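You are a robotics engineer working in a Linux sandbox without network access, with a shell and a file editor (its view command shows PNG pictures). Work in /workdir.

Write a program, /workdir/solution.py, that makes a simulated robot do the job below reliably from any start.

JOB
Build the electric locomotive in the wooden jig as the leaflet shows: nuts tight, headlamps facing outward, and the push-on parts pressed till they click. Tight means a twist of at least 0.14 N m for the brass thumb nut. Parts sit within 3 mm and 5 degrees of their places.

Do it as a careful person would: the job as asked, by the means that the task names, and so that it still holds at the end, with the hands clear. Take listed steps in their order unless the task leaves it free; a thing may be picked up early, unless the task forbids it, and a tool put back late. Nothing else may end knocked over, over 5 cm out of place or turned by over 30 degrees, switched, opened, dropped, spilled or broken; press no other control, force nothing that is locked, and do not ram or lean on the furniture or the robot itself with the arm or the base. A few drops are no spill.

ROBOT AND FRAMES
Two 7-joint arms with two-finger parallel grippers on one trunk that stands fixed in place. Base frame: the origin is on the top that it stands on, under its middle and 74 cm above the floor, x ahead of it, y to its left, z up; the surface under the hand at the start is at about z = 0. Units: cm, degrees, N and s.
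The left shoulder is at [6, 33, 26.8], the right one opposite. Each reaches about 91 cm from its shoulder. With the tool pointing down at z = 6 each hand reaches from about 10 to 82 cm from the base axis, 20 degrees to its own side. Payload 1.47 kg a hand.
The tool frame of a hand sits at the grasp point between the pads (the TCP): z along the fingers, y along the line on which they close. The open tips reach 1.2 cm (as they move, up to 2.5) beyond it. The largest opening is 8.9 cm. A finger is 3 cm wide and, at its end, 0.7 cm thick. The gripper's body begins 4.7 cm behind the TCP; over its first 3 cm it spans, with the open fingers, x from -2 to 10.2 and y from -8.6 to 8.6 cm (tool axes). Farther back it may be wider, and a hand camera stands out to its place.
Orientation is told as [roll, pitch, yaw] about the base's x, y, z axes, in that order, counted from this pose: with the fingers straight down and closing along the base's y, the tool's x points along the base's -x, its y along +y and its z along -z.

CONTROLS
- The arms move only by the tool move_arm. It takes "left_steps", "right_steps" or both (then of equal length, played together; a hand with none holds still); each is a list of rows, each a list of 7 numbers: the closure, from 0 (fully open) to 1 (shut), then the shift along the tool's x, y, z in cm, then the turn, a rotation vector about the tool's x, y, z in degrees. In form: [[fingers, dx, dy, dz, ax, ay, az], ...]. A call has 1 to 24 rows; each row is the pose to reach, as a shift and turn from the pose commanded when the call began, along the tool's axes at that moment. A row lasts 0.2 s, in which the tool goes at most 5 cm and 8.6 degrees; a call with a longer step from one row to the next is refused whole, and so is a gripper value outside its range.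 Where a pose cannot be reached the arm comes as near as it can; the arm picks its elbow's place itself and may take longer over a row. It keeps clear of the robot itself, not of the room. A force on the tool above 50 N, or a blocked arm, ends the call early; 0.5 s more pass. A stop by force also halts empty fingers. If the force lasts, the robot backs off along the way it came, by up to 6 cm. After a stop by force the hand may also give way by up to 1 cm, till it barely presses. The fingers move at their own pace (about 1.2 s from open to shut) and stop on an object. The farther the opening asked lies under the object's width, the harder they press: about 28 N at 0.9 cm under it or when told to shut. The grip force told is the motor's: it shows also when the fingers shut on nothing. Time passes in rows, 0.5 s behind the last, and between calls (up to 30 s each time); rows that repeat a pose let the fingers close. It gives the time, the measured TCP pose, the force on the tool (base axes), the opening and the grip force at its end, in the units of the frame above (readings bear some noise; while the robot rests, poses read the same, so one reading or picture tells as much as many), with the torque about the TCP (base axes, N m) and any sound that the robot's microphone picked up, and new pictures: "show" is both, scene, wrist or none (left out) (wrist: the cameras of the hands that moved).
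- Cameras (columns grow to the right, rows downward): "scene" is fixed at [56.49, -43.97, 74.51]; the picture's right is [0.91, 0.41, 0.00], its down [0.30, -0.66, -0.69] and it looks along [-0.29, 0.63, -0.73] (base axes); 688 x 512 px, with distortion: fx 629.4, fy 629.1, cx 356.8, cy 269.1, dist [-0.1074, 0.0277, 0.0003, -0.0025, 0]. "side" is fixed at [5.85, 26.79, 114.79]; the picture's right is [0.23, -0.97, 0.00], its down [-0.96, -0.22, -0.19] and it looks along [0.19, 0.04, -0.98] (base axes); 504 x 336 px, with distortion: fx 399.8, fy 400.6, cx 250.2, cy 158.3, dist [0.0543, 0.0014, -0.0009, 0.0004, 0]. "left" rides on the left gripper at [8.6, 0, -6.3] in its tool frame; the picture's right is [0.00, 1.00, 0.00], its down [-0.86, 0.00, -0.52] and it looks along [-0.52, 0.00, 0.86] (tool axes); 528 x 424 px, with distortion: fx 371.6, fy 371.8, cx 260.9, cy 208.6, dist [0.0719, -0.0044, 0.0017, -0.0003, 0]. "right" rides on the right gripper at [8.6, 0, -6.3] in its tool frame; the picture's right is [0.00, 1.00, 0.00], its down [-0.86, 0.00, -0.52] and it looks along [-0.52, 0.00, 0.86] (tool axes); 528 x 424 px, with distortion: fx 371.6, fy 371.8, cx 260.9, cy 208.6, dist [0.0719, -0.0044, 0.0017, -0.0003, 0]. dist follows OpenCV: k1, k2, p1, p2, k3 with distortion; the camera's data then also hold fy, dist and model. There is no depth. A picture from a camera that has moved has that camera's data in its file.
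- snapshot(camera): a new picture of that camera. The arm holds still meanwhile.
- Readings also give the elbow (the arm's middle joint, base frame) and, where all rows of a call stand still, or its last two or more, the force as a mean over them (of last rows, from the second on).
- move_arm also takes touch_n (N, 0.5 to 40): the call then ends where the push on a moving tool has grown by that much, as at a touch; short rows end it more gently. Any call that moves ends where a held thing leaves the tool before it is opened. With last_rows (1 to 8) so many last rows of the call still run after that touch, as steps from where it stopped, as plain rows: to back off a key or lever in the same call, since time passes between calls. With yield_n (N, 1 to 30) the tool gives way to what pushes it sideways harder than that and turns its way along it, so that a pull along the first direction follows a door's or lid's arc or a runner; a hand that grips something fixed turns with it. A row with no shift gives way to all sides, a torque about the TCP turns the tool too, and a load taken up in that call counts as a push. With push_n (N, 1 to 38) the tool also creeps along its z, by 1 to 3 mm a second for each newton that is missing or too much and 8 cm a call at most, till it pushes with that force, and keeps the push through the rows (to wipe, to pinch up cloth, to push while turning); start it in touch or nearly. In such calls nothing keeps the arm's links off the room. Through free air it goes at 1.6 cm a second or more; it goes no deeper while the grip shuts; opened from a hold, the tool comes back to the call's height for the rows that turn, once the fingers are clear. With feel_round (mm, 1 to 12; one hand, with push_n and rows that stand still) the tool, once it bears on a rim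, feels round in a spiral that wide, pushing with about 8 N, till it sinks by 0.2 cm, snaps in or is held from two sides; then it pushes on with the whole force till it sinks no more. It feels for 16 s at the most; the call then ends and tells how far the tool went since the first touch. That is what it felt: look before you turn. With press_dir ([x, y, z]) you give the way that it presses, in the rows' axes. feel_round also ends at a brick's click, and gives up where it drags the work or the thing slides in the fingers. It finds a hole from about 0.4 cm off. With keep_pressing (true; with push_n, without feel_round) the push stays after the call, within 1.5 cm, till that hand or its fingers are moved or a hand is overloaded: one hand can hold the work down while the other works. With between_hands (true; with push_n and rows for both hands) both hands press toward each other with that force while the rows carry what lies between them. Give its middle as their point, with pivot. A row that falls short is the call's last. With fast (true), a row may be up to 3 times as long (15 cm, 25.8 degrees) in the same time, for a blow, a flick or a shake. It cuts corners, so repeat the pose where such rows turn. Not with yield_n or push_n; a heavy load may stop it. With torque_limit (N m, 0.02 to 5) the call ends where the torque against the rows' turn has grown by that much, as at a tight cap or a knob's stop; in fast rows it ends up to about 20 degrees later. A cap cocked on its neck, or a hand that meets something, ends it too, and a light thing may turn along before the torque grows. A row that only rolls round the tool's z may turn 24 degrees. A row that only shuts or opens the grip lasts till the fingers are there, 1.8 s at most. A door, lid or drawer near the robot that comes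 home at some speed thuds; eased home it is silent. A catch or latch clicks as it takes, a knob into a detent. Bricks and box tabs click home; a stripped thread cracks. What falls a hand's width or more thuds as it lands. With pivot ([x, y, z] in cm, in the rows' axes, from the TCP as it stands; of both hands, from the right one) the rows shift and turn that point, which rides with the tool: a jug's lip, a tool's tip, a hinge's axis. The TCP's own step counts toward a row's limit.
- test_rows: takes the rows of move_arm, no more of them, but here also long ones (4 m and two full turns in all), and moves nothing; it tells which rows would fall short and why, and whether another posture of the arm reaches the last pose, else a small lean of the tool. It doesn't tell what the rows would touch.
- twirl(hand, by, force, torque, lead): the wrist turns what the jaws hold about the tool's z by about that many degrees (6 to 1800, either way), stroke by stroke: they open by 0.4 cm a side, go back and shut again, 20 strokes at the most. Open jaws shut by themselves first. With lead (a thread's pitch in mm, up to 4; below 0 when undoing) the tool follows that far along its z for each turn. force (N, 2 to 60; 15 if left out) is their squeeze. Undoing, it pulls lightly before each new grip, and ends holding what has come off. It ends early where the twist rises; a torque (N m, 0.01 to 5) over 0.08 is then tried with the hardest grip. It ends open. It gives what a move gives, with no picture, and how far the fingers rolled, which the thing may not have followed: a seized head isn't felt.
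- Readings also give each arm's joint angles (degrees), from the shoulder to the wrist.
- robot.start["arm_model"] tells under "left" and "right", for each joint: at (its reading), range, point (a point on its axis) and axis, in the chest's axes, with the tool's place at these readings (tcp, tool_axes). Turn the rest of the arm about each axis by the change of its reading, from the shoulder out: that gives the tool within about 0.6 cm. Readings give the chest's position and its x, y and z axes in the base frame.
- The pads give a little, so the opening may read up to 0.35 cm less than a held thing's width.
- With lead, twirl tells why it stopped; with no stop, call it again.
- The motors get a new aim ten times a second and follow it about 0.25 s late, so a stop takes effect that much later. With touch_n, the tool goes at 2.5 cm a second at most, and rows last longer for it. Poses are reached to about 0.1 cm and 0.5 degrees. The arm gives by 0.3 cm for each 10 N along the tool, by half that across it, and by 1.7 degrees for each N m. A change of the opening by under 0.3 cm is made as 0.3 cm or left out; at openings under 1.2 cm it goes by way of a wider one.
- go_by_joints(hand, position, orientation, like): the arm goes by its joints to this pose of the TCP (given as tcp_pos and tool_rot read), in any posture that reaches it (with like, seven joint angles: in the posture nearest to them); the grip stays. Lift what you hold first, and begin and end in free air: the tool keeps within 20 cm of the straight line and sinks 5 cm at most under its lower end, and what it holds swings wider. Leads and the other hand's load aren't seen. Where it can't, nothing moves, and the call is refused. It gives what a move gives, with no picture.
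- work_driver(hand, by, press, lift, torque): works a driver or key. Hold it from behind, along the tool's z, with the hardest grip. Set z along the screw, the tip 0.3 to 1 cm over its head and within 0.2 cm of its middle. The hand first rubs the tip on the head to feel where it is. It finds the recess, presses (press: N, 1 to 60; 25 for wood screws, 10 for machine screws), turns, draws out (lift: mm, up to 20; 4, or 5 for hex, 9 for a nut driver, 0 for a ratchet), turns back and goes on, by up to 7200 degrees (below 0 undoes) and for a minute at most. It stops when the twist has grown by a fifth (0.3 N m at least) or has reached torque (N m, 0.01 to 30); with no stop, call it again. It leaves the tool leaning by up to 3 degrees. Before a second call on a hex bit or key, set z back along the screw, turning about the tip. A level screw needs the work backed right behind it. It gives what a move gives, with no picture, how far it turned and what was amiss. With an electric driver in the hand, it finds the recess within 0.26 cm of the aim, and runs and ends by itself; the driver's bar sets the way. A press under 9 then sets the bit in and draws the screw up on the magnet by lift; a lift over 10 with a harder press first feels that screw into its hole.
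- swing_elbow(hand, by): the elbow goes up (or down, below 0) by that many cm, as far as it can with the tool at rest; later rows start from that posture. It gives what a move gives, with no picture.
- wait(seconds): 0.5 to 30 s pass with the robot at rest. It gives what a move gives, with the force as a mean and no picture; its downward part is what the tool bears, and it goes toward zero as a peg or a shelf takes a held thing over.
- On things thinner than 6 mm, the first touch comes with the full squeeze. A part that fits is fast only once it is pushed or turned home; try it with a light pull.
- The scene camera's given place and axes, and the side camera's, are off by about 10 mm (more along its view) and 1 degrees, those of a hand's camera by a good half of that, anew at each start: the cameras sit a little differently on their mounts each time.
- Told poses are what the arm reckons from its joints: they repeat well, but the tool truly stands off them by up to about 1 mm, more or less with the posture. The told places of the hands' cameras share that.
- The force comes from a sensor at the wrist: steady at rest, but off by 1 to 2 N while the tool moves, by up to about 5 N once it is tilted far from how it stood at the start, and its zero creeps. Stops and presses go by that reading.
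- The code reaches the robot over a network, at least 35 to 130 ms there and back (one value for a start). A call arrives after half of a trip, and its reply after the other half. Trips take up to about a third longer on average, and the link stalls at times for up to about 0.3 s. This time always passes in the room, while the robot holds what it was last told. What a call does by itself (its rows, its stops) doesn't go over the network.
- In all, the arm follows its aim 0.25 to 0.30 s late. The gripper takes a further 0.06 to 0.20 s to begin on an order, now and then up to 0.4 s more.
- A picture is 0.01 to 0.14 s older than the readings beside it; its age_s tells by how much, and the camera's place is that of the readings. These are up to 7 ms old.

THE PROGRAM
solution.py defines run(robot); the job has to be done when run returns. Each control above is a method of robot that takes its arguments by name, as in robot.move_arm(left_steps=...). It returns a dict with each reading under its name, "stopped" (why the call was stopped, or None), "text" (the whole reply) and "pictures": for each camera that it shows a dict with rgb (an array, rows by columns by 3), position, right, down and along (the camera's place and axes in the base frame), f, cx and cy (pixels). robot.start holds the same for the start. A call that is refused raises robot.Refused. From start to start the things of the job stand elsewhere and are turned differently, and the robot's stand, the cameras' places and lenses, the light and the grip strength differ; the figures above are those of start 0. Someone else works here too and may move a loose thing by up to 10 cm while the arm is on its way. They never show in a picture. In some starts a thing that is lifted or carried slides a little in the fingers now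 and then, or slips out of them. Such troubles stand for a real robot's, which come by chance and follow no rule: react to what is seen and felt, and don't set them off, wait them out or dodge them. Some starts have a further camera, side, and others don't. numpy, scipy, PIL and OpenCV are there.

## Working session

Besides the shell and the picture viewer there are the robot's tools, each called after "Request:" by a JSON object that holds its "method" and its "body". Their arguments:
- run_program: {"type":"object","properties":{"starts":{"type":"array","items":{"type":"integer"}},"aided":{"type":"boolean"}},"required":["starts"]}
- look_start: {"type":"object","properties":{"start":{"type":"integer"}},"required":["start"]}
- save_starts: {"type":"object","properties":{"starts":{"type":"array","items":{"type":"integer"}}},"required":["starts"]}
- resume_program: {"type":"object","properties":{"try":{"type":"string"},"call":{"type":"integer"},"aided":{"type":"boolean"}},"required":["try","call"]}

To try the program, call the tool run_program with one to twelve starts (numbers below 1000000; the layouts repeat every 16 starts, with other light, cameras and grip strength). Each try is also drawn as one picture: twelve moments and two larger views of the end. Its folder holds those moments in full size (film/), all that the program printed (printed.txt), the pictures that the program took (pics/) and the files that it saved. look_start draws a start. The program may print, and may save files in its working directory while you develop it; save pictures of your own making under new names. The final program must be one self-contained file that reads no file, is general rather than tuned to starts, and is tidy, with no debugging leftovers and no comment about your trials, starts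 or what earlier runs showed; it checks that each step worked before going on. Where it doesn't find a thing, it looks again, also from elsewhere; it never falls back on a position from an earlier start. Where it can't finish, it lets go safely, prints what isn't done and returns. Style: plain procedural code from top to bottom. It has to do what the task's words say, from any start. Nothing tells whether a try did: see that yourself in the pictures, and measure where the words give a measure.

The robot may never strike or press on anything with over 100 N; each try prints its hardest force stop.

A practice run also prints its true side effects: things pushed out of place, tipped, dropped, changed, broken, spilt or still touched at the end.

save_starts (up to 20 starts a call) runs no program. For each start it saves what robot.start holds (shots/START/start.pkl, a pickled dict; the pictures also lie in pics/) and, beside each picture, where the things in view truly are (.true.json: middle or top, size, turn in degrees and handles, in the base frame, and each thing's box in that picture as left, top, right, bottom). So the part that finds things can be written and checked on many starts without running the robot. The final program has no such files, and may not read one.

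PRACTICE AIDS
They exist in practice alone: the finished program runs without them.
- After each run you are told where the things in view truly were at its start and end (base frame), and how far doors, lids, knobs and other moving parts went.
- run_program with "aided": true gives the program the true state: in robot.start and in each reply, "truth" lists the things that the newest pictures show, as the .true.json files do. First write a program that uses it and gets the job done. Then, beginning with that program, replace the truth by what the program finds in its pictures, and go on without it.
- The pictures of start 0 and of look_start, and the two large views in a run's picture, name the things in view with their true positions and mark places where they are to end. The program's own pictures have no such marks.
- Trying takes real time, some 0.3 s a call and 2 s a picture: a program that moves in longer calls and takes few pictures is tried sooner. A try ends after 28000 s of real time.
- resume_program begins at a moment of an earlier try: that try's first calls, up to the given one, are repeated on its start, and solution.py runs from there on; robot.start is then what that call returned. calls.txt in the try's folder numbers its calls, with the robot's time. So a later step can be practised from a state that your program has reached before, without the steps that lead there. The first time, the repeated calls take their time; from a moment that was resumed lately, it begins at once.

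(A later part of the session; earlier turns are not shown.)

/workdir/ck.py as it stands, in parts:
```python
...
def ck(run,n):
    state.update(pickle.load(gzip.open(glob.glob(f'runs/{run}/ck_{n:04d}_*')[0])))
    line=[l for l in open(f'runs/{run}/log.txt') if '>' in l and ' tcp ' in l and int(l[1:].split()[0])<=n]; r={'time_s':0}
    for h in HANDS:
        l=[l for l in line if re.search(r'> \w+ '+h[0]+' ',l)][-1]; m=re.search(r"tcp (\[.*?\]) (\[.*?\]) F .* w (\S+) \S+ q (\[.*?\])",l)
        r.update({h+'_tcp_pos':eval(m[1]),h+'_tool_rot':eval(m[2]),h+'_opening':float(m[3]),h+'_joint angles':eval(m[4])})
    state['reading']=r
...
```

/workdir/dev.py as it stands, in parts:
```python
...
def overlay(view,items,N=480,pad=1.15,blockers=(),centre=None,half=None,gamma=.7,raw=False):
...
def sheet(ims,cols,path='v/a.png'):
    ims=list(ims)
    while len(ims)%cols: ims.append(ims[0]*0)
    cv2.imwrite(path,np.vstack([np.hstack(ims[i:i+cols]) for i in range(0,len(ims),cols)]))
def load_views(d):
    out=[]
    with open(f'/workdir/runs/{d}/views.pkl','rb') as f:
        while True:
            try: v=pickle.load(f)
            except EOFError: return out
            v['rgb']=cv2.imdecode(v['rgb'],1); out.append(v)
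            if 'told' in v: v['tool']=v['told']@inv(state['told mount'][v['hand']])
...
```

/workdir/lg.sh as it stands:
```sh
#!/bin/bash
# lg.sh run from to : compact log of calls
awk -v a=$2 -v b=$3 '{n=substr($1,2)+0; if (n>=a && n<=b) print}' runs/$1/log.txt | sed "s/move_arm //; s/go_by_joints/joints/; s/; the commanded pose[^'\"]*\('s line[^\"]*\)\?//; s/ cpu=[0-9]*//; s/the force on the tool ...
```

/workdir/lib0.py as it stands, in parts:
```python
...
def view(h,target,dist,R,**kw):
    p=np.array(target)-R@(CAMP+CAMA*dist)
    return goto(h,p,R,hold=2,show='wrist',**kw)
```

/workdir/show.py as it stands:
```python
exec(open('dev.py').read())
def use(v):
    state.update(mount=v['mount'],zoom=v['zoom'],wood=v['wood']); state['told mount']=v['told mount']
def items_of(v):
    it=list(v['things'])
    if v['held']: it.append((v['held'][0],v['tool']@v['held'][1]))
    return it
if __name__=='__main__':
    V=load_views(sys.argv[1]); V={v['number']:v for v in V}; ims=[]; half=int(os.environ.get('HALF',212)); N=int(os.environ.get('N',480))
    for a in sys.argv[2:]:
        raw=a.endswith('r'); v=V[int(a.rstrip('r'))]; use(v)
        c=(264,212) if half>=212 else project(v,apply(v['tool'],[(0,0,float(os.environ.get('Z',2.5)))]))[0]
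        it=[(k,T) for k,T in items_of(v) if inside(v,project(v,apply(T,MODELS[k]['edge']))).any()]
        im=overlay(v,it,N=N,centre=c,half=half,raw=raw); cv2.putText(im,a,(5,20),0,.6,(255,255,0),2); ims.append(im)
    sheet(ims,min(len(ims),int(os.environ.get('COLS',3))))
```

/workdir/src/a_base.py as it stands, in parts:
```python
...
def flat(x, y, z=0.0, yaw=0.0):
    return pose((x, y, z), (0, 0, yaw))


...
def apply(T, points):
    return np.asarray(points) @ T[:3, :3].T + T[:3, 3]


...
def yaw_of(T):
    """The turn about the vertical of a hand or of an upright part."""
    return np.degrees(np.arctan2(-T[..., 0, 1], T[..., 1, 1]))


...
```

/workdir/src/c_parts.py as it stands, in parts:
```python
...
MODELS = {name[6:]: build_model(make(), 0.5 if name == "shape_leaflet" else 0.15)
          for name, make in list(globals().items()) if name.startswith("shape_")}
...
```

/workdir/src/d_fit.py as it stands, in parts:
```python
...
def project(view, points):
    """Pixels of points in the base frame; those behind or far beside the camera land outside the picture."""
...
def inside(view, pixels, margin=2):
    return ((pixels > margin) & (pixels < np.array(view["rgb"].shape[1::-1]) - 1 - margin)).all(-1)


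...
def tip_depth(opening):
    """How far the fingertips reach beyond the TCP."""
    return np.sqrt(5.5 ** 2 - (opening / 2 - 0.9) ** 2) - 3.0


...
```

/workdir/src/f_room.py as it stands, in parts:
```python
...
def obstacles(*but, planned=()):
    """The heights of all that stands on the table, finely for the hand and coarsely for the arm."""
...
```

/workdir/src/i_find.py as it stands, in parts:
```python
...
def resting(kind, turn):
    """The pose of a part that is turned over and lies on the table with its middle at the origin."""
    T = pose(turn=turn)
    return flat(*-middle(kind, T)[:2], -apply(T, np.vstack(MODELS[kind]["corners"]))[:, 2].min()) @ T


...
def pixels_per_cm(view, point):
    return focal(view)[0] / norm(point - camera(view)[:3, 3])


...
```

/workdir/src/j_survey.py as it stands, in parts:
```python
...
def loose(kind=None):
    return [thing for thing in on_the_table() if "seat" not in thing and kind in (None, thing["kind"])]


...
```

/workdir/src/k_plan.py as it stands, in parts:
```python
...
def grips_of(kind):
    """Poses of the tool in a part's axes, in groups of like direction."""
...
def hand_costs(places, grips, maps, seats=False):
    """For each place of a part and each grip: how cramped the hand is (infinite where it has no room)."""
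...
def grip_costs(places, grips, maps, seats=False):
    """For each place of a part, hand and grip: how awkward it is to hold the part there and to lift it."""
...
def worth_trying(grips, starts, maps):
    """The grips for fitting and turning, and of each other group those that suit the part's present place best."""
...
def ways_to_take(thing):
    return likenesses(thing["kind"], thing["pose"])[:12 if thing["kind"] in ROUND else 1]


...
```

```bash
cd /workdir && export W=170; ./lg.sh 019_start21 378 383;  ./lg.sh 019_start21 475 509; ./lg.sh 019_start21 524 532; ./lg.sh 019_start21 554 569
```

```text
[378 t=631] > wait [[13.6,63.1]]
[379 t=631] view 64 left take F [0.3,0.1,0.6]
[379 t=631] took disc 0.65 [0.05 0.07 0. ] [-0.97 0.01 0.82] w 3.32
[380 t=633] > l (2,[1,-1.29,0.01,-1.53,-0,0,0]) tcp [5.71,44.41,4.92] [0.2,-40,-91.7] F [0.3,0.2,-0.6]  w 3.32 27.9  [[13.6,63.1]]
[381 t=635] > l (2,[1,-3.27,0.01,-3.89,-0,0,0]) tcp [5.69,44.35,10.01] [0.2,-40.1,-91.7] F [0.3,0.2,-0.6]  w 3.32 28.7  [[13.6,63.1]]
[382 t=637] TROUBLE the disc slipped out of the fingers
[382 t=637] > joints l tcp [12.46,42.43,10.02] [-0.1,-40.1,-127.6] F [0.2,-0.1,0.3]  w 0 18.3  ['stopped: the held thing left the tool',[13.6,63.1],'the held thing left t
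[383 t=638] > l (3,[1,0,0,0,0,0,0]) tcp [12.45,42.43,10.02] [-0.1,-40.1,-127.6] F [0.4,0,0.4]  w 0 22.7  [[13.6,63.1]]
[475 t=773] > wait [[13.6,63.1]]
[476 t=773] view 77 left take F [0.3,0.3,0.3]
[476 t=773] took nut 0.65 [-0.03 0.04 -0. ] [ 0. 0. -0.] w 2.16
[477 t=774] > l (2,[1,-0,0,-2,0,-0,0]) tcp [32.3,49.03,4.76] [0,-0.1,-68.9] F [0.3,0.4,-0.2]  w 2.16 28.4  [[13.6,63.1]]
[478 t=776] > l (2,[1,-0.01,0,-5.24,0,-0,0]) tcp [32.33,49.02,10.05] [0.1,-0.1,-68.9] F [0.4,0.4,0]  w 2.16 28.2  [[13.6,63.1]]
[479 t=778] TROUBLE the nut slipped out of the fingers
[479 t=778] > joints l tcp [38.72,24.55,12.88] [-0.1,0.1,-177] F [0.2,0.3,0]  w 0 22.7  ['stopped: the held thing left the tool',[13.6,63.1],'the held thing left the tool
[480 t=780] > l (3,[1,0,0,0,0,0,0]) tcp [38.72,24.57,12.88] [0,0.1,-176.9] F [0.2,0.4,-0.1]  w 0 23  [[13.6,63.1]]
[481 t=781] > l (2,[0.93,0,0,0,0,0,0]) tcp [38.72,24.57,12.87] [0,0.1,-176.9] F [0.2,0.4,-0.1]  w 0.6 0.1  [[13.6,63.1]]
[482 t=782] > l (4,[0.93,0.01,0,-4,0,-0,0]) tcp [38.69,24.57,16.87] [0,0.2,-176.9] F [0.5,0.5,0.2]  w 0.6 0  [[13.6,63.1]]
[483 t=784] > l (2,[0,0,0,0,0,0,0]) tcp [38.71,24.58,16.87] [0,0.1,-176.9] F [0.2,0.3,0]  w 8.88 0.1  [[13.6,63.1]]
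[484 t=786] > joints l tcp [42.54,25.48,26.89] [-0.1,15,-169.3] F [0.2,0.2,-0.1]  w 8.88 0  [[13.6,63.1]]
[485 t=788] > wait [[13.6,63.1]]
[486 t=788] view 78 left search F [0.2,0.5,0.1]
[487 t=791] > joints l tcp [39.19,28.51,26.91] [-0.1,14.9,-99.4] F [0.1,0.2,0.1]  w 8.88 0  [[13.6,63.1]]
[488 t=792] > wait [[13.6,63.1]]
[489 t=792] view 79 left search F [0.2,0.3,0.1]
[490 t=796] > joints l tcp [40.78,21.27,27] [0.1,14.9,120.7] F [0.4,0.2,0]  w 8.88 0  [[13.6,63.1]]
[491 t=797] > wait [[13.6,63.1]]
[492 t=797] view 80 left search F [0.2,0.3,0.2]
[492 t=797] MAP gone [] new [('nut',np.float64(0.61),array([38.4,29.5,-0. ]),array([ 0.,-0., 1.]))] missing [] clutter 0
[492 t=797] PLAN nut left 0.3 True [38.44 29.52 -0.02] [26.98 0.65 7.04] w 2.2 tilt 0 up 1
[493 t=803] > joints l tcp [38.75,30.52,9.34] [0.1,0,-119.3] F [0.4,0.2,0.1]  w 8.88 0.1  [[13.6,63.1]]
[494 t=805] > l (2,[0.44,0,0,0,0,0,0]) tcp [38.77,30.51,9.34] [0.2,0,-119.3] F [0.3,0.4,0.1]  w 5 0.1  [[13.6,63.1]]
[495 t=806] > wait [[13.6,63.1]]
[496 t=806] view 81 left pick_up F [0.3,0.4,0.2]
[496 t=806] relocate nut True 0.59 [ 0.15 0.01 -0.01 0. -0.01 0. ]
[497 t=808] > l (2,[0.6,0,0,0,0,0,0]) tcp [38.76,30.51,9.34] [0.2,0,-119.3] F [0.4,0.2,0.1]  w 3.6 0.1  [[13.6,63.1]]
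[498 t=809] > joints l tcp [38.55,29.64,6.79] [0.1,0,-119.3] F [0.3,0.4,0.3]  w 3.6 0.2  [[13.6,63.1]]
[499 t=812] > l (14,[0.6,-0.01,-0.06,4.02,0,0,-0]) {'touch_n': 3} tcp [38.45,29.69,2.77] [0.1,0,-119.3] F [0.2,0.2,0.1]  w 3.6 0  [[13.6,63.1]]
[500 t=814] > l (2,[1,0,0,0,0,0,0]) tcp [38.45,29.69,2.77] [0.1,0,-119.3] F [0.2,0.2,0.1]  w 2.2 28  [[13.6,63.1]]
[501 t=815] > wait [[13.6,63.1]]
[502 t=815] view 82 left take F [0.2,0.2,0.3]
[502 t=815] took nut 0.5 [-0.11 0.01 -0. ] [-0. 0. 0.] w 2.2
[503 t=816] > l (2,[1,0,0,-2,0,-0,0]) tcp [38.39,29.68,4.75] [0.2,0,-119.3] F [0.2,0.4,-0.3]  w 2.2 27.9  [[13.6,63.1]]
[504 t=817] > l (2,[1,0,0.02,-5.25,-0,0,-0]) tcp [38.41,29.7,10.01] [0.1,0,-119.3] F [0.2,0.4,-0.3]  w 2.2 28.3  [[13.6,63.1]]
[505 t=820] > joints l tcp [24.01,1.29,15.78] [0.3,0,75.1] F [0.2,0.4,-0.3]  w 2.2 27.7  [[13.6,63.1]]
[506 t=821] > wait [[13.6,63.1]]
[507 t=821] view 83 left check_grip F [0.2,0.2,-0.2]
[507 t=821] grip nut 0.52 [-0.16 0. 0.35] [ 0.01 0.56 -0. ] w 2.2
[507 t=821] TROUBLE the nut has slid in the fingers
[508 t=823] > l (3,[1,0,0,0,0,0,0]) tcp [24.02,1.28,15.79] [0.2,0,75.1] F [0.2,0.3,-0.3]  w 2.2 28.1  [[13.6,63.1]]
[509 t=824] > l (3,[1,-0,0.01,-2,0,-0,-0]) tcp [24.01,1.24,17.83] [0.2,0,75.1] F [0.2,0.1,-0.3]  w 2.2 28.1  [[13.6,63.1]]
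[524 t=849] > l (2,[1,0,0,0,0,0,0]) tcp [38.76,29.71,2.87] [-0.1,0,-134] F [0.3,0.1,0.5]  w 2.16 28.1  [[13.6,63.1]]
[525 t=850] > wait [[13.6,63.1]]
[526 t=850] view 86 left take F [0.4,0,0.6]
[526 t=850] took nut 0.43 [0.05 0.02 0. ] [-0. -0. 0.] w 2.16
[527 t=851] > l (2,[1,0,-0,-2,0,-0,-0]) tcp [38.75,29.73,4.84] [-0.1,0,-134] F [0.1,0.1,-0.2]  w 2.16 28.2  [[13.6,63.1]]
[528 t=852] > l (2,[1,0,-0.01,-5.16,0,-0,-0]) tcp [38.74,29.74,10.01] [-0.1,0,-134] F [0.3,0.4,-0.2]  w 2.16 28.4  [[13.6,63.1]]
[529 t=855] > joints l tcp [24.04,1.39,15.93] [0,-0.2,74.8] F [0.3,0.3,-0.2]  w 2.16 27.5  [[13.6,63.1]]
[530 t=856] > wait [[13.6,63.1]]
[531 t=856] view 87 left check_grip F [0,0.4,-0.1]
[531 t=856] grip nut 0.48 [-0.18 0.05 0.35] [ 0. -0.23 -0. ] w 2.16
[531 t=856] TROUBLE the nut has slid in the fingers
[532 t=858] > l (3,[1,0,0,0,0,0,0]) tcp [24.07,1.42,15.94] [0,-0.2,74.9] F [0.1,0.3,-0.1]  w 2.16 27.8  [[13.6,63.1]]
[554 t=895] > r (2,[1,0,0,0,0,0,0]) tcp [38.55,29.69,2.77] [0,-0.1,-119.2] F [0.6,0.7,-0.1]  w 2.2 27.8  [[13.6,63.1]]
[555 t=896] > wait [[13.6,63.1]]
[556 t=896] view 90 right take F [0.7,0.7,0]
[556 t=896] took nut 0.45 [ 0.08 -0.11 0. ] [ 0. 0. -0.] w 2.2
[557 t=897] > r (2,[1,-0,0,-2,0,-0,-0]) tcp [38.53,29.7,4.74] [0,-0.1,-119.2] F [0.1,0.5,-0.7]  w 2.2 27.7  [[13.6,63.1]]
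[558 t=899] > r (2,[1,-0.01,-0,-5.26,0,-0,-0]) tcp [38.54,29.7,10.03] [0,-0.1,-119.2] F [0.3,0.8,-1.9]  w 2.2 28  [[13.6,63.1]]
[559 t=901] > joints r tcp [29.76,12.67,15.9] [0,0.1,-105] F [0.4,0.6,-1]  w 2.2 27.9  [[13.6,63.1]]
[560 t=902] > wait [[13.6,63.1]]
[561 t=902] view 91 right check_grip F [0.3,0.6,-0.9]
[561 t=902] grip nut 0.52 [-0. -0.04 0. ] [-0. -0.59 0. ] w 2.2
[561 t=902] sight_assembly all 0.62 [ 0.05 0.01 0. -0. 0. -0.02]
[561 t=902] sight_assembly chassis 0.58 [ 0. 0.01 -0. -0. 0. -0.07]
[562 t=903] > r (2,[1,0.12,-2.94,0,0.01,-0.69,-0]) tcp [27.06,13.64,15.88] [-0.1,-0.6,-105] F [0.5,0.7,-0.7]  w 2.2 28.5  [[13.6,63.1]]
[563 t=906] > r (9,[1,-0.04,-0.06,4.45,-0,-0,-0]) {'touch_n': 3} tcp [26.96,13.51,11.34] [-0.2,-0.7,-105] F [0.4,0.6,-0.9]  w 2.2 28  [[13.6,63.1]]
[564 t=907] > wait [[13.6,63.1]]
[565 t=907] view 92 right check_grip F [0.3,0.6,-0.8]
[565 t=907] grip nut 0.52 [-0.24 -0.05 0.1 ] [-0.01 -8.24 -0. ] w 2.2
[565 t=907] TROUBLE the nut has slid in the fingers
[566 t=908] > r (3,[1,0,0,0,0,0,0]) tcp [26.92,13.5,11.4] [-0.2,-0.6,-105] F [0.4,0.7,-0.8]  w 2.2 27.7  [[13.6,63.1]]
[567 t=910] > r (3,[1,-0.02,-0.01,-2,-0,-0,-0]) tcp [26.95,13.5,13.38] [-0.2,-0.6,-105] F [0.1,0.6,-0.9]  w 2.2 27.7  [[13.6,63.1]]
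[567 t=910] TROUBLE the right arm has no clear way
[568 t=913] > r (3,[1,0,0,0,0,0,0]) tcp [26.95,13.5,13.37] [-0.2,-0.6,-105] F [0.2,0.6,-0.9]  w 2.2 28.3  [[13.6,63.1]]
[569 t=914] > r (3,[1,-0.02,-0.01,-2,-0,-0,-0]) tcp [26.92,13.55,15.44] [-0.2,-0.6,-105] F [0.3,0.8,-0.7]  w 2.2 27.9  [[13.6,63.1]]
[569 t=914] TROUBLE the right arm has no clear way
```

```bash
cd /workdir && HALF=70 Z=2.0 N=360 COLS=4 python show.py 019_start21 77r 82r 83r 91r 53r 54r 54 92
```

```text
(no output)
```

View /workdir/v/a.png

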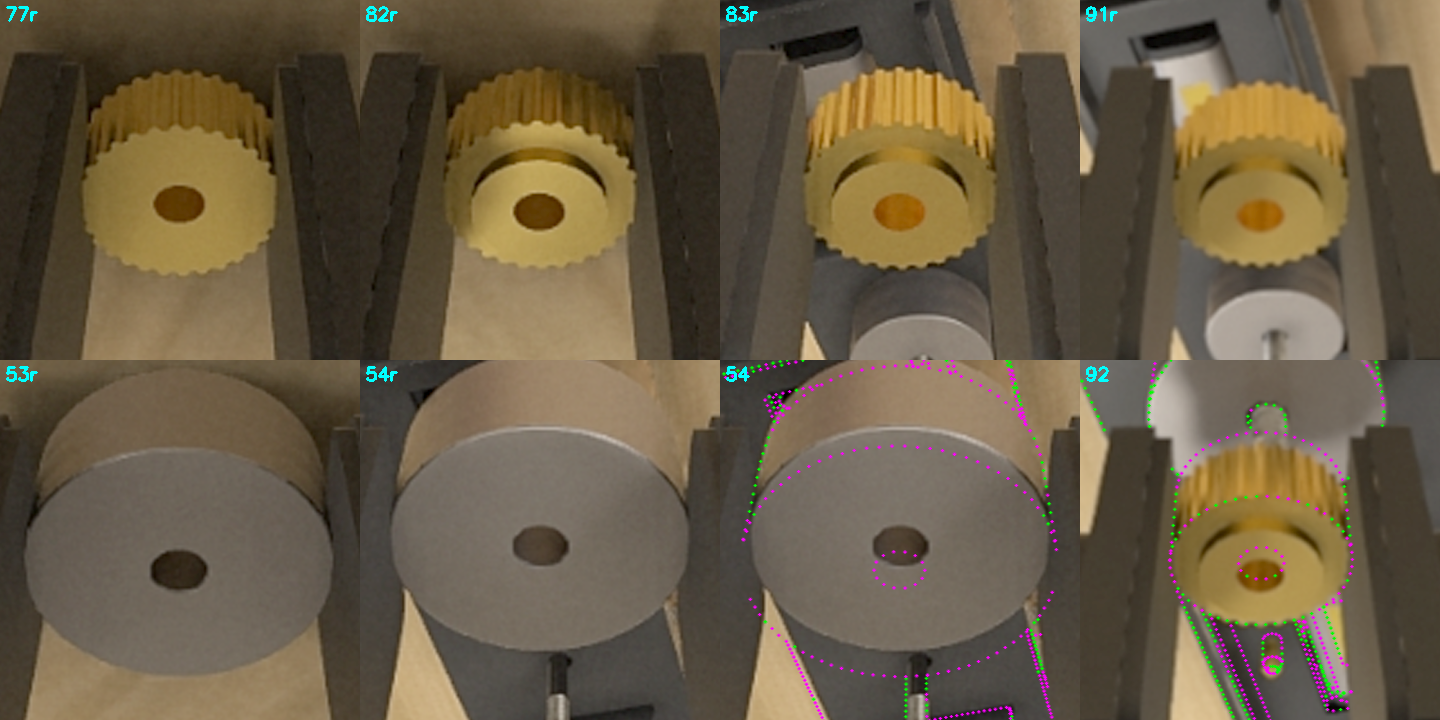

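```bash
cd /workdir && awk '{n=substr($1,2)+0; if (n>=515 && n<=600) print}' runs/019_start17/log.txt | grep -E "view|MAP|PLAN|relocate|TROUBLE" | sed 's/ cpu=[0-9]*//; s/np.float64//g; s/array//g; s/ F .*//; s/  */ /g' | cut -c1-200; echo;  awk '{n=substr($1,2)+0; if ((n>=40 && n<=70) || (n>=215 && n<=262) || (n>=650 && n<=735)) print}' runs/019_start22/log.txt | grep -E "view|MAP|PLAN|relocate|TROUBLE" | sed 's/ cpu=[0-9]*//; s/np.float64//g; s/array//g; s/ F .*//; s/  */ /g' | cut -c1-200
```

```text
[515 t=1214] TROUBLE the speaker slipped out of the fingers
[526 t=1232] view 82 left search
[529 t=1236] view 83 left search
[532 t=1242] view 84 left search
[532 t=1242] MAP gone [] new [] missing ['speaker'] clutter 299
[539 t=1253] view 85 right tour
[542 t=1257] view 86 right tour
[545 t=1260] view 87 right tour
[548 t=1264] view 88 right tour
[551 t=1267] view 89 right tour
[556 t=1273] view 90 left tour
[560 t=1278] view 91 left tour
[563 t=1281] view 92 left tour
[566 t=1285] view 93 left tour
[569 t=1290] view 94 left tour
[569 t=1290] MAP gone [] new [('speaker', (0.28), ([26.7, -0.6, 0. ]), ([-0., 0., 1.]))] missing [] clutter 16240
[569 t=1290] PLAN speaker left 9.1 False [26.72 -0.61 0. ] [35.62 -0.62 0. ] w 2.2 tilt 0 up 1.0
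[574 t=1317] view 95 left pick_up
[574 t=1317] relocate speaker False 0.0 [-0. 0. 0. -0. -0. -0.]
[574 t=1317] TROUBLE the speaker is not where it was
[583 t=1332] view 96 right search
[586 t=1336] view 97 right search
[589 t=1342] view 98 right search
[589 t=1342] MAP gone [] new [('speaker', (0.22), ([26.9, -0.5, 1.4]), ([-0., 0., -1.]))] missing [] clutter 0
[589 t=1342] TROUBLE the speaker cannot be reached
[593 t=1350] view 99 right search
[596 t=1354] view 100 right search
[599 t=1360] view 101 right search
[599 t=1360] MAP gone [] new [] missing [] clutter 0
[599 t=1360] TROUBLE the speaker cannot be reached

[40 t=50] view 10 left tour
[40 t=50] PLAN coupling left 19.3 False [26.97 -4.81 -0. ] [19.05 -1.95 0. ] w 2.4 tilt 0 up 1.0
[45 t=87] view 11 left pick_up
[45 t=87] relocate coupling True 0.74 [-0.06 -0.09 -0. -0.01 -0. 0.18]
[51 t=96] view 12 left take
[53 t=100] TROUBLE the coupling slipped out of the fingers
[64 t=115] view 13 right search
[67 t=119] view 14 right search
[70 t=124] view 15 right search
[70 t=124] MAP gone [] new [('coupling', (0.42), ([21.9, -3.6, 0. ]), ([ 0., -0., 1.]))] missing [] clutter 155
[70 t=124] PLAN chassis right 0.0 True [43.6 21.05 -0. ] [31.98 2.04 2.6 ] w 2.4 tilt 0 up 1.0
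[222 t=339] view 38 left inspect
[222 t=339] PLAN coupling left 7.8 False [21.94 -3.63 0. ] [18.55 1.95 0. ] w 1.2 tilt 0 up 1.0
[226 t=350] view 39 left pick_up
[226 t=350] relocate coupling True 0.49 [ 0.1 0.04 -0. -0. 0. -1.14]
[232 t=358] view 40 left take
[236 t=362] view 41 left check_grip
[239 t=369] TROUBLE the footplate cannot be reached
[249 t=384] view 42 right search
[252 t=388] view 43 right search
[255 t=393] view 44 right search
[255 t=393] MAP gone [] new [] missing [] clutter 0
[255 t=393] PLAN footplate left 1.5 True [ 25.68 -12.29 -0.02] [31.93 2.1 4.1 ] w 5.8 tilt 0 up 1.0
[262 t=406] view 45 left pick_up
[262 t=406] relocate footplate True 0.71 [-0.06 -0.06 0.02 -0. 0.02 -0.05]
[657 t=1317] view 103 right pick_up
[657 t=1317] relocate coupling False 0.2 [0. 0. 0. 0. 0. 0.]
[657 t=1317] TROUBLE the coupling is not where it was
[668 t=1335] view 104 left search
[671 t=1339] view 105 left search
[674 t=1344] view 106 left search
[674 t=1344] MAP gone [] new [('coupling', (0.43), ([18.9, 2.5, 0.6]), ([-0., -1., -0.]))] missing [] clutter 0
[674 t=1344] PLAN coupling right 1.4 True [28.2 16.47 -0.01] [31.86 12.86 4.59] w 1.2 tilt 0 up 1.0
[684 t=1364] view 107 right pick_up
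[684 t=1364] relocate coupling True 0.69 [-0.16 0.01 -0. 0. -0. 0.42]
[690 t=1373] view 108 right take
[695 t=1379] view 109 right check_grip
[699 t=1383] view 110 right check_grip
[708 t=1396] view 111 right inspect
[708 t=1396] TROUBLE the coupling cannot be reached
[718 t=1415] view 112 left search
[721 t=1418] view 113 left search
[724 t=1424] view 114 left search
[724 t=1424] MAP gone [] new [] missing [] clutter 0
[724 t=1424] TROUBLE the coupling cannot be reached
[728 t=1430] view 115 left search
[731 t=1434] view 116 left search
[734 t=1439] view 117 left search
[734 t=1439] MAP gone [] new [] missing [] clutter 0
[734 t=1439] TROUBLE the coupling cannot be reached
```

```bash
cd /workdir && cat > sh2.py <<'E'
exec(open('show.py').read().split("if __name__")[0])
# sh2.py run x y z halfcm view...   zoom on a point
def zoomed(run,pt,halfcm,names,N=360):
    V={v['number']:v for v in load_views(run)}; ims=[]
    for a in names:
        raw=a.endswith('r'); v=V[int(a.rstrip('r'))]; use(v); pt=np.array(pt,float)
        it=[(k,T) for k,T in items_of(v) if inside(v,project(v,apply(T,MODELS[k]['edge']))).any()]
        im=overlay(v,it,N=N,centre=project(v,pt[None])[0],half=halfcm*pixels_per_cm(v,pt),raw=raw); cv2.putText(im,a,(5,20),0,.6,(255,255,0),2); ims.append(im)
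    return ims
if __name__=='__main__':
    ims=[]
    for spec in ' '.join(sys.argv[1:]).split('/'):
        a=spec.split(); ims+=zoomed(a[0],[float(x) for x in a[1:4]],float(a[4]),a[5:],int(os.environ.get('N',360)))
    sheet(ims,min(len(ims),int(os.environ.get('COLS',4))))
E
python sh2.py 019_start17 26.8 -.5 1 8 82r 83r 84r 96r / 019_start22 20 0 1 7 13r 39 41 104r / 019_start22 19 2 1 4 42 103 105r 112
```

```text
(no output)
```

View /workdir/v/a.png

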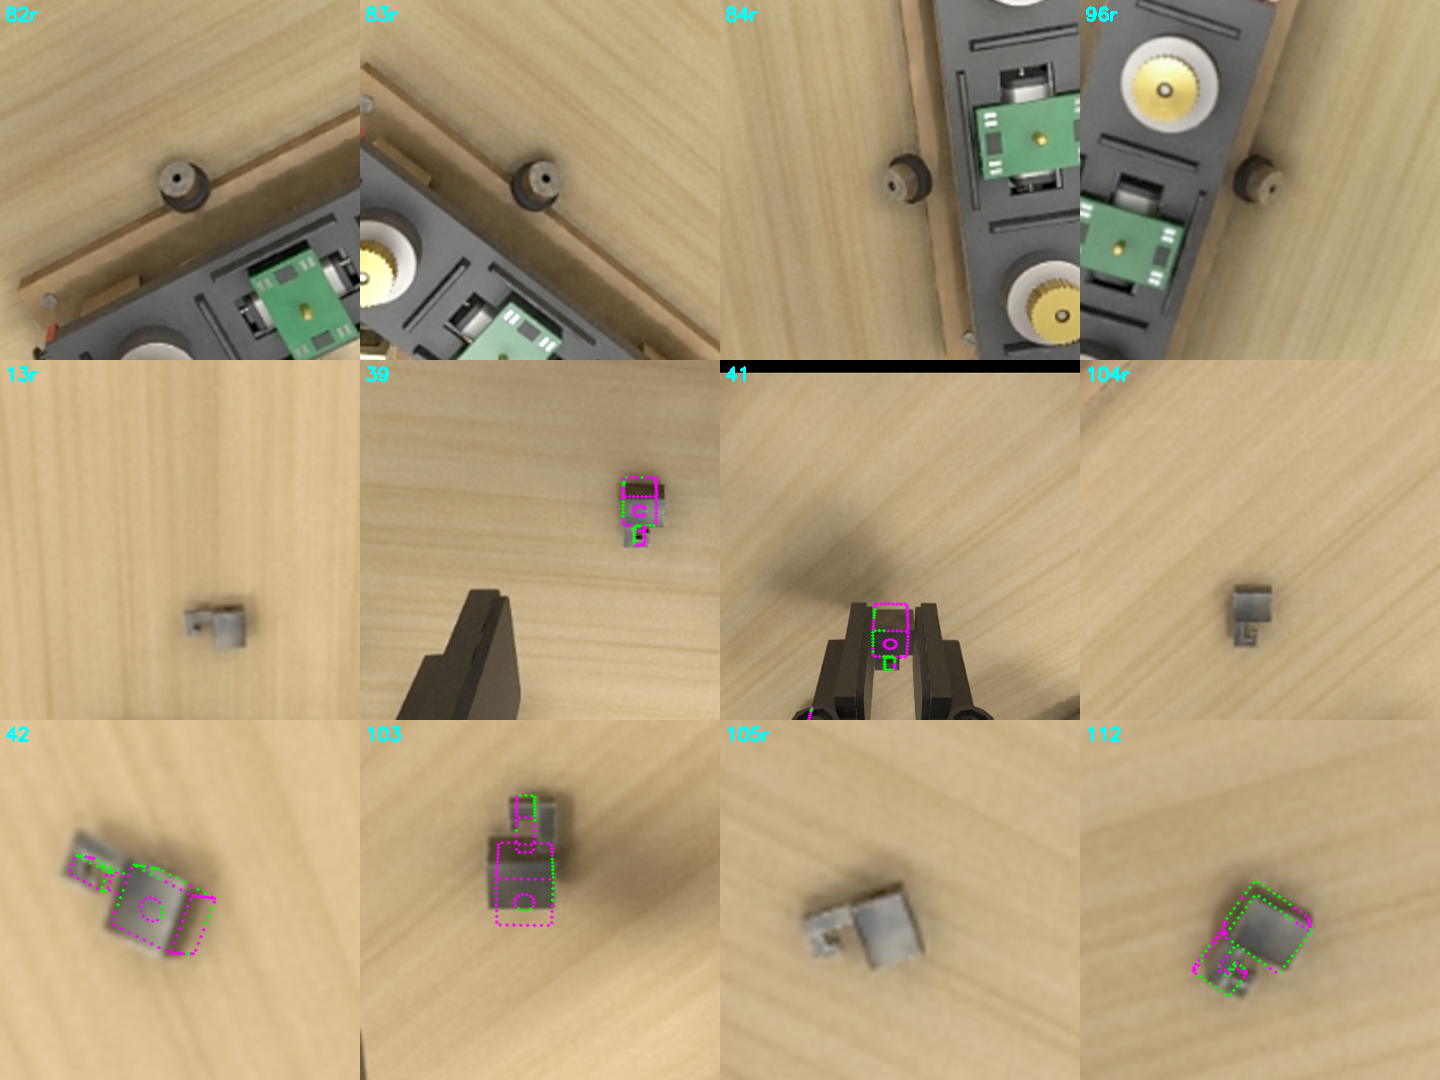

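```bash
cd /workdir && cat ck.py; cat t_mock.py; ls runs/019_start22/*.gz | tail -14 | xargs -n1 basename | tr '\n' ' '; cat t_rec.py | head -40
```

```text
exec(open('show.py').read().split("if __name__")[0])
import gzip
def ck(run,n):
    state.update(pickle.load(gzip.open(glob.glob(f'runs/{run}/ck_{n:04d}_*')[0])))
    line=[l for l in open(f'runs/{run}/log.txt') if '>' in l and ' tcp ' in l and int(l[1:].split()[0])<=n]; r={'time_s':0}
    for h in HANDS:
        l=[l for l in line if re.search(r'> \w+ '+h[0]+' ',l)][-1]; m=re.search(r"tcp (\[.*?\]) (\[.*?\]) F .* w (\S+) \S+ q (\[.*?\])",l)
        r.update({h+'_tcp_pos':eval(m[1]),h+'_tool_rot':eval(m[2]),h+'_opening':float(m[3]),h+'_joint angles':eval(m[4])})
    state['reading']=r
def note(*a): print(*a)
exec(open('t_plan.py').read().split("if __name__")[0])
class Mock:
    class Refused(Exception): pass
    def __init__(s):
        s.T={h:parking(h) for h in HANDS}; s.q={h:inverse(h,s.T[h])[0][0] for h in HANDS}; s.w=dict.fromkeys(HANDS,WIDEST); s.n=0; s.top=0
    def r(s,**k):
        s.n+=1; o=dict(stopped=None,time_s=0); o.update(k)
        for h in HANDS: o.update({h+'_tcp_pos':s.T[h][:3,3],h+'_tool_rot':Rotation.from_matrix(s.T[h][:3,:3]@DOWN).as_euler('xyz',degrees=True),h+'_opening':s.w[h],h+'_joint angles':s.q[h]})
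        return o
    def go_by_joints(s,hand,position,orientation,like):
        T=pose(position); T[:3,:3]=Rotation.from_euler('xyz',orientation,degrees=True).as_matrix()@DOWN; s.T[hand]=T; s.q[hand]=np.array(like)
        if abs(like[2])>45 or abs(like[4])>100: print('  ODD',hand,np.round(like),T[:3,3],np.degrees(np.arcsin(T[2,0])).round(),state['move']['thing']['kind'],sys._getframe(5).f_code.co_name,sys._getframe(6).f_code.co_name)
        if state['held']: s.top=max(s.top,T[2,3])
        return s.r()
    def move_arm(s,**k):
        h='left' if 'left_steps' in k else 'right'; row=k[h+'_steps'][-1]; assert len(k[h+'_steps'])<=24
        D=pose(row[1:4],row[4:]); s.T[h]=s.T[h]@D; stop=None
        if state['held'] and held_pose is not None and k.get('touch_n')==2.0: s.T[h]=raised(s.T[h],1.0); stop='touch'
        if norm(row[1:])>0:
            q,st=inverse(h,s.T[h],s.q[h]); s.q[h]=q[0]
            if not np.isfinite(st[0]): print('  UNREACH',h,s.T[h][:3,3],q[0].round(),sys._getframe(3).f_code.co_name)
        s.w[h]=(1-row[0])*WIDEST if row[0]<1 else state['move']['width']
        return s.r(heard='snap' if k.get('push_n',0)>=18 else None,stopped=stop)
    def wait(s,seconds): return s.r()
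    def twirl(s,**k): return s.r(stopped='torque')
def look(hand): return dict(tool=hand_pose(hand),opening=opening_of(hand))
def relocate(*a): return True
def fit_in_hand(view,kind,grip,*a): return grip,.8
def check_grip(): return None,True
def sight_assembly(*a): return True
def sits_well(*a): return True
def update_map(*a): pass
def why(hand,goal):
    pass
    maps=obstacles(); start,now=hand_pose(hand),reading(hand,'joint angles'); oq=reading(other(hand),'joint angles')
    def d(T): return f"{T[:3,3].round(0)} yaw {wrap(yaw_of(T)-bearing_of(hand,T)-180):.0f} tilt {np.degrees(np.arcsin(T[2,0])):.0f}"
    print('   from',d(start),now.round().astype(int),'to',d(goal),inverse(hand,goal)[0][0].round().astype(int))
    for h in (10,16,26)*bool(os.environ.get('WHY')):
        stops=[at_height(start,h),at_height(goal,h),goal]; A,st=inverse(hand,stops); l,r=inverse(hand,stops[0],now); A[0],st[0]=(l[0],r[0]) if h>start[2,3] else (now,0)
        Q=sweep(A[:-1]); P=forward(hand,Q)[0]; f=lambda g:'%.1f/%.1f@%.1f/%.1f'%(g[0],g.min(),g.argmin()/len(g),g[-1])
        print('    h',h,st.round(1),'arm',f(arm_room(hand,Q,maps,oq)),'load',f(hand_room(P,load_points(hand),maps,5.7)),'body',f(hand_room(P,body_points(opening_of(hand)),maps,5.7)),'down',f(arm_room(hand,sweep(A[-2:]),maps,oq)))
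_travel=travel
def travel(hand,goal):
    try: _travel(hand,goal)
    except Trouble:
        print('  NOWAY',hand,sys._getframe(1).f_code.co_name,state['move'] and state['move']['thing']['kind']); why(hand,goal); raise
_tta=travel_to_any
def travel_to_any(hand,poses):
    r=_tta(hand,poses); who=sys._getframe(1).f_code.co_name
    if not r and who!='search':
        ok=with_room(hand,poses); print('  NOANY',hand,who,state['move']['thing']['kind'],len(ok),'strain',np.isfinite(inverse(hand,np.array(poses))[1]).sum())
        why(hand,ok[0] if len(ok) else poses[0])
    return r
if __name__=='__main__':
  for s in map(int,sys.argv[1:]):
    scene(s); t=time.process_time(); m=Mock(); state.update(robot=m,reading=m.r(),closure=dict.fromkeys(HANDS,0.),clicks=0,faults=[],move=None,held=None)
    try:
        for kind in STEPS: do_step(kind)
        stand_down()
    except Trouble as e: print('GIVE UP',e)
    print(s,'calls',m.n,'top',round(m.top),state['faults'],round(time.process_time()-t),flush=True)
ck_0734_recover.pkl.gz ck_0744_coupling.pkl.gz ck_0744_recover.pkl.gz ck_0754_coupling.pkl.gz ck_0754_recover.pkl.gz ck_0764_coupling.pkl.gz ck_0764_recover.pkl.gz ck_0774_coupling.pkl.gz ck_0774_recover.pkl.gz ck_0784_coupling.pkl.gz ck_0784_recover.pkl.gz ck_0794_coupling.pkl.gz ck_0794_recover.pkl.gz ck_0804_coupling.pkl.gz exec(open('dev.py').read())
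out={}
for s in map(int,sys.argv[2:]):
    V=survey(s); t=time.process_time()
    for h in HANDS: find_fingers([v for v in V if v['hand']==h][:5])
    calibrate(V,[],(4,3,2,1.5))
    w=find_walls(V); state['things']=[find_jig(V)]; calibrate(V,state['things'],(5,3,2)); state['leaflet']=find_leaflet(V,*w)
    where=(fixtures(*w)==0)&(GRID[...,0]>-8)&(np.minimum(*[norm(GRID-shoulder(h)[:2],axis=-1) for h in HANDS])>7)&(np.minimum(*[norm(GRID-shoulder(h)[:2],axis=-1) for h in HANDS])<82)
    t1=time.process_time()
    recognise(V,where,as_laid_out); t2=time.process_time()
    bad=[]
    for a in truth_things(s):
        c=[(norm(b['pose'][:2,3]-a['pose'][:2,3]),b) for b in state['things'] if b['kind']==a['kind']]
        if not c: bad.append((a['kind'],'none')); continue
        d,b=min(c,key=lambda x:x[0]); e=0 if a['kind'] in ROUND else wrap(yaw_of(b['pose'])-yaw_of(a['pose']),360 if a['kind'] in ONE_WAY else 180)
        if d>.5 or abs(e)>10: bad.append((a['kind'],round(float(d),1),int(e)))
    print(s,'missing',missing(),'bad',bad,'low',[(b['kind'],round(float(b['merit']),2)) for b in sorted(state['things'],key=lambda b:b['merit'])[:4]],round(t1-t),round(t2-t1),flush=True)
    out[s]=dict(mount=dict(state['mount']),zoom=dict(state['zoom']),things=state['things'],tools=[v['tool'] for v in V],leaflet=state['leaflet'],walls=w)
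pickle.dump(out,open(sys.argv[1],'wb'))
```

```bash
cd /workdir && cat > t.py <<'E'
exec(open('ck.py').read())
ck('019_start22',724)
th=loose('coupling')[0]; print(th['pose'])
G=grips_of('coupling'); print(len(G),[(w,(G['width']==w).sum()) for w in set(G['width'])])
maps=obstacles(th); st=ways_to_take(th)
g=worth_trying(G,st,maps); c=grip_costs(st,g,maps)[0].reshape(2,-1); hc=hand_costs(st,g,maps)[0]
for k in np.flatnonzero(np.isfinite(hc)):
    T=st[0]@g['tool'][k]; up=(resting('coupling',(0,0,0))@g['tool'][k])
    print(g['width'][k],g['use'][k],'tilt',np.degrees(np.arcsin(T[2,0])).round(),'yaw',yaw_of(T).round(),c[:,k].round(1),'upright: z',up[2,2].round(2),'x',up[2,0].round(2),'y',up[2,1].round(2)) if g['width'][k]>2 else 0
E
python t.py; cat t_plan.py | head -20
```

```text
[[-0.61  0.   -0.8  18.86]
 [ 0.8   0.   -0.61  2.51]
 [-0.   -1.   -0.    0.6 ]
 [ 0.    0.    0.    1.  ]]
9016 [(np.float64(0.38), np.int64(422)), (np.float64(1.2), np.int64(5062)), (np.float64(2.4), np.int64(3532))]
2.4  tilt 15.0 yaw -143.0 [0.9 2. ] upright: z -0.26 x -0.97 y 0.0
2.4 turning tilt 0.0 yaw -143.0 [0.5 0.1] upright: z -0.0 x -1.0 y 0.0
2.4  tilt 0.0 yaw -143.0 [0.5 0.1] upright: z -0.0 x -1.0 y 0.0
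2.4 turning tilt -0.0 yaw 37.0 [1.5 1.2] upright: z -0.0 x 1.0 y -0.0
2.4  tilt -15.0 yaw -143.0 [1.8 1.2] upright: z 0.26 x -0.97 y 0.0
2.4 turning tilt 15.0 yaw 37.0 [1.  1.1] upright: z 0.26 x 0.97 y -0.0
2.4  tilt 15.0 yaw 37.0 [1.2 1.3] upright: z 0.26 x 0.97 y -0.0
2.4  tilt 30.0 yaw 37.0 [2.6 3. ] upright: z 0.5 x 0.87 y -0.0
exec(open('dev.py').read())
def scene(s):
    f=f'ck/scene{s}.pkl'
    if not os.path.exists(f):
        V,th=calibrated(s); D=pickle.load(open('db.pkl','rb'))[s]; state.update(things=th,leaflet=D['leaflet'],walls=D['walls']); state['clutter']=np.float32(6)*work_area()
        map_clutter(V,work_area()); pickle.dump({k:v for k,v in state.items()},open(f,'wb'))
    state.update(pickle.load(open(f,'rb')),setbacks=[]); state['things'][0]['seat']=np.eye(4); return state['things']
def top(c,half=9,extra=(),N=360):
    im=np.full((N,N,3),255,np.uint8); px=lambda P:np.c_[N/2-(P[:,1]-c[1])*N/2/half,N/2-(P[:,0]-c[0])*N/2/half]
    h=np.maximum(state['clutter'],(fixed_room(np.insert(GRID,2,1,-1))<0)*12); sel=h>0
    for p,z in zip(px(GRID[sel]),h[sel]):
        if -5<p[0]<N+5 and -5<p[1]<N+5: cv2.circle(im,tuple(int(x) for x in p),2,(int(max(0,255-z*20)),200,200),-1)
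    for k,T in sorted(list(solids_of(state['things']))+list(extra),key=lambda a:a[1][2,3]):
        for C in MODELS[k]['corners']: cv2.polylines(im,[cv2.convexHull(px(apply(T,C)).astype(np.int32))],True,(0,0,255) if k=='finger' else (0,0,0),1)
    return im
def simulate(s,kinds=STEPS):
    out=[]
    for kind in kinds:
        txt=''; n=0
        while open_seats(kind):
```

```bash
cd /workdir && cat >> t.py <<'E'
print()
H=hand_costs(st,G,maps)[0]; P=st[0]@G['tool']; U=resting('coupling',(0,0,0))@G['tool']; HU=hand_costs(flat(20,0)[None]@resting('coupling',(0,0,0)),G,maps)[0]
low=lambda P,w:P[:,2,3]+P[:,2,2]*tip_depth(w)-1.4*np.abs(P[:,2,0])-(w/2+1.4)*np.abs(P[:,2,1])
for g in sorted(set(G['group'][G['width']>2])):
    m=G['group']==g; k=np.flatnonzero(m)[0]
    if P[k,2,2]<-.45 and abs(P[k,2,1])<.05: print(g,m.sum(),'tilt',np.degrees(np.arcsin(P[k,2,0])).round(),'up tilt',np.degrees(np.arctan2(U[k,2,0],-U[k,2,2])).round(),'low',low(P[m],2.4).max().round(2),np.isfinite(H[m]).sum(),np.isfinite(HU[m]).sum(),(np.isfinite(H[m])&np.isfinite(HU[m])).sum())
E
python t.py | tail -22
```

```text
116 44 tilt 60.0 up tilt -30.0 low 0.28 0 4 0
117 44 tilt -60.0 up tilt 30.0 low 0.28 0 4 0
118 44 tilt 50.0 up tilt -40.0 low 0.26 0 3 0
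119 44 tilt -50.0 up tilt 40.0 low 0.26 0 3 0
120 44 tilt 40.0 up tilt -50.0 low 0.28 0 0 0
121 44 tilt -40.0 up tilt 50.0 low 0.28 0 3 0
122 44 tilt 30.0 up tilt -60.0 low 0.35 0 0 0
123 44 tilt -30.0 up tilt 60.0 low 0.35 0 3 0
124 43 tilt 15.0 up tilt -75.0 low 0.4 8 0 0
125 43 tilt -15.0 up tilt 75.0 low 0.4 0 0 0
126 37 tilt 0.0 up tilt -90.0 low 0.3 10 0 0
127 37 tilt -0.0 up tilt 90.0 low 0.3 6 0 0
128 44 tilt -15.0 up tilt -105.0 low 0.4 7 0 0
129 44 tilt 15.0 up tilt 105.0 low 0.4 9 0 0
130 44 tilt -30.0 up tilt -120.0 low 0.35 0 0 0
131 44 tilt 30.0 up tilt 120.0 low 0.35 3 0 0
132 44 tilt -40.0 up tilt -130.0 low 0.28 0 0 0
133 44 tilt 40.0 up tilt 130.0 low 0.28 0 0 0
134 44 tilt -50.0 up tilt -140.0 low 0.26 0 0 0
135 44 tilt 50.0 up tilt 140.0 low 0.26 0 0 0
136 44 tilt -60.0 up tilt -150.0 low 0.28 0 0 0
137 44 tilt 60.0 up tilt 150.0 low 0.28 0 0 0
```

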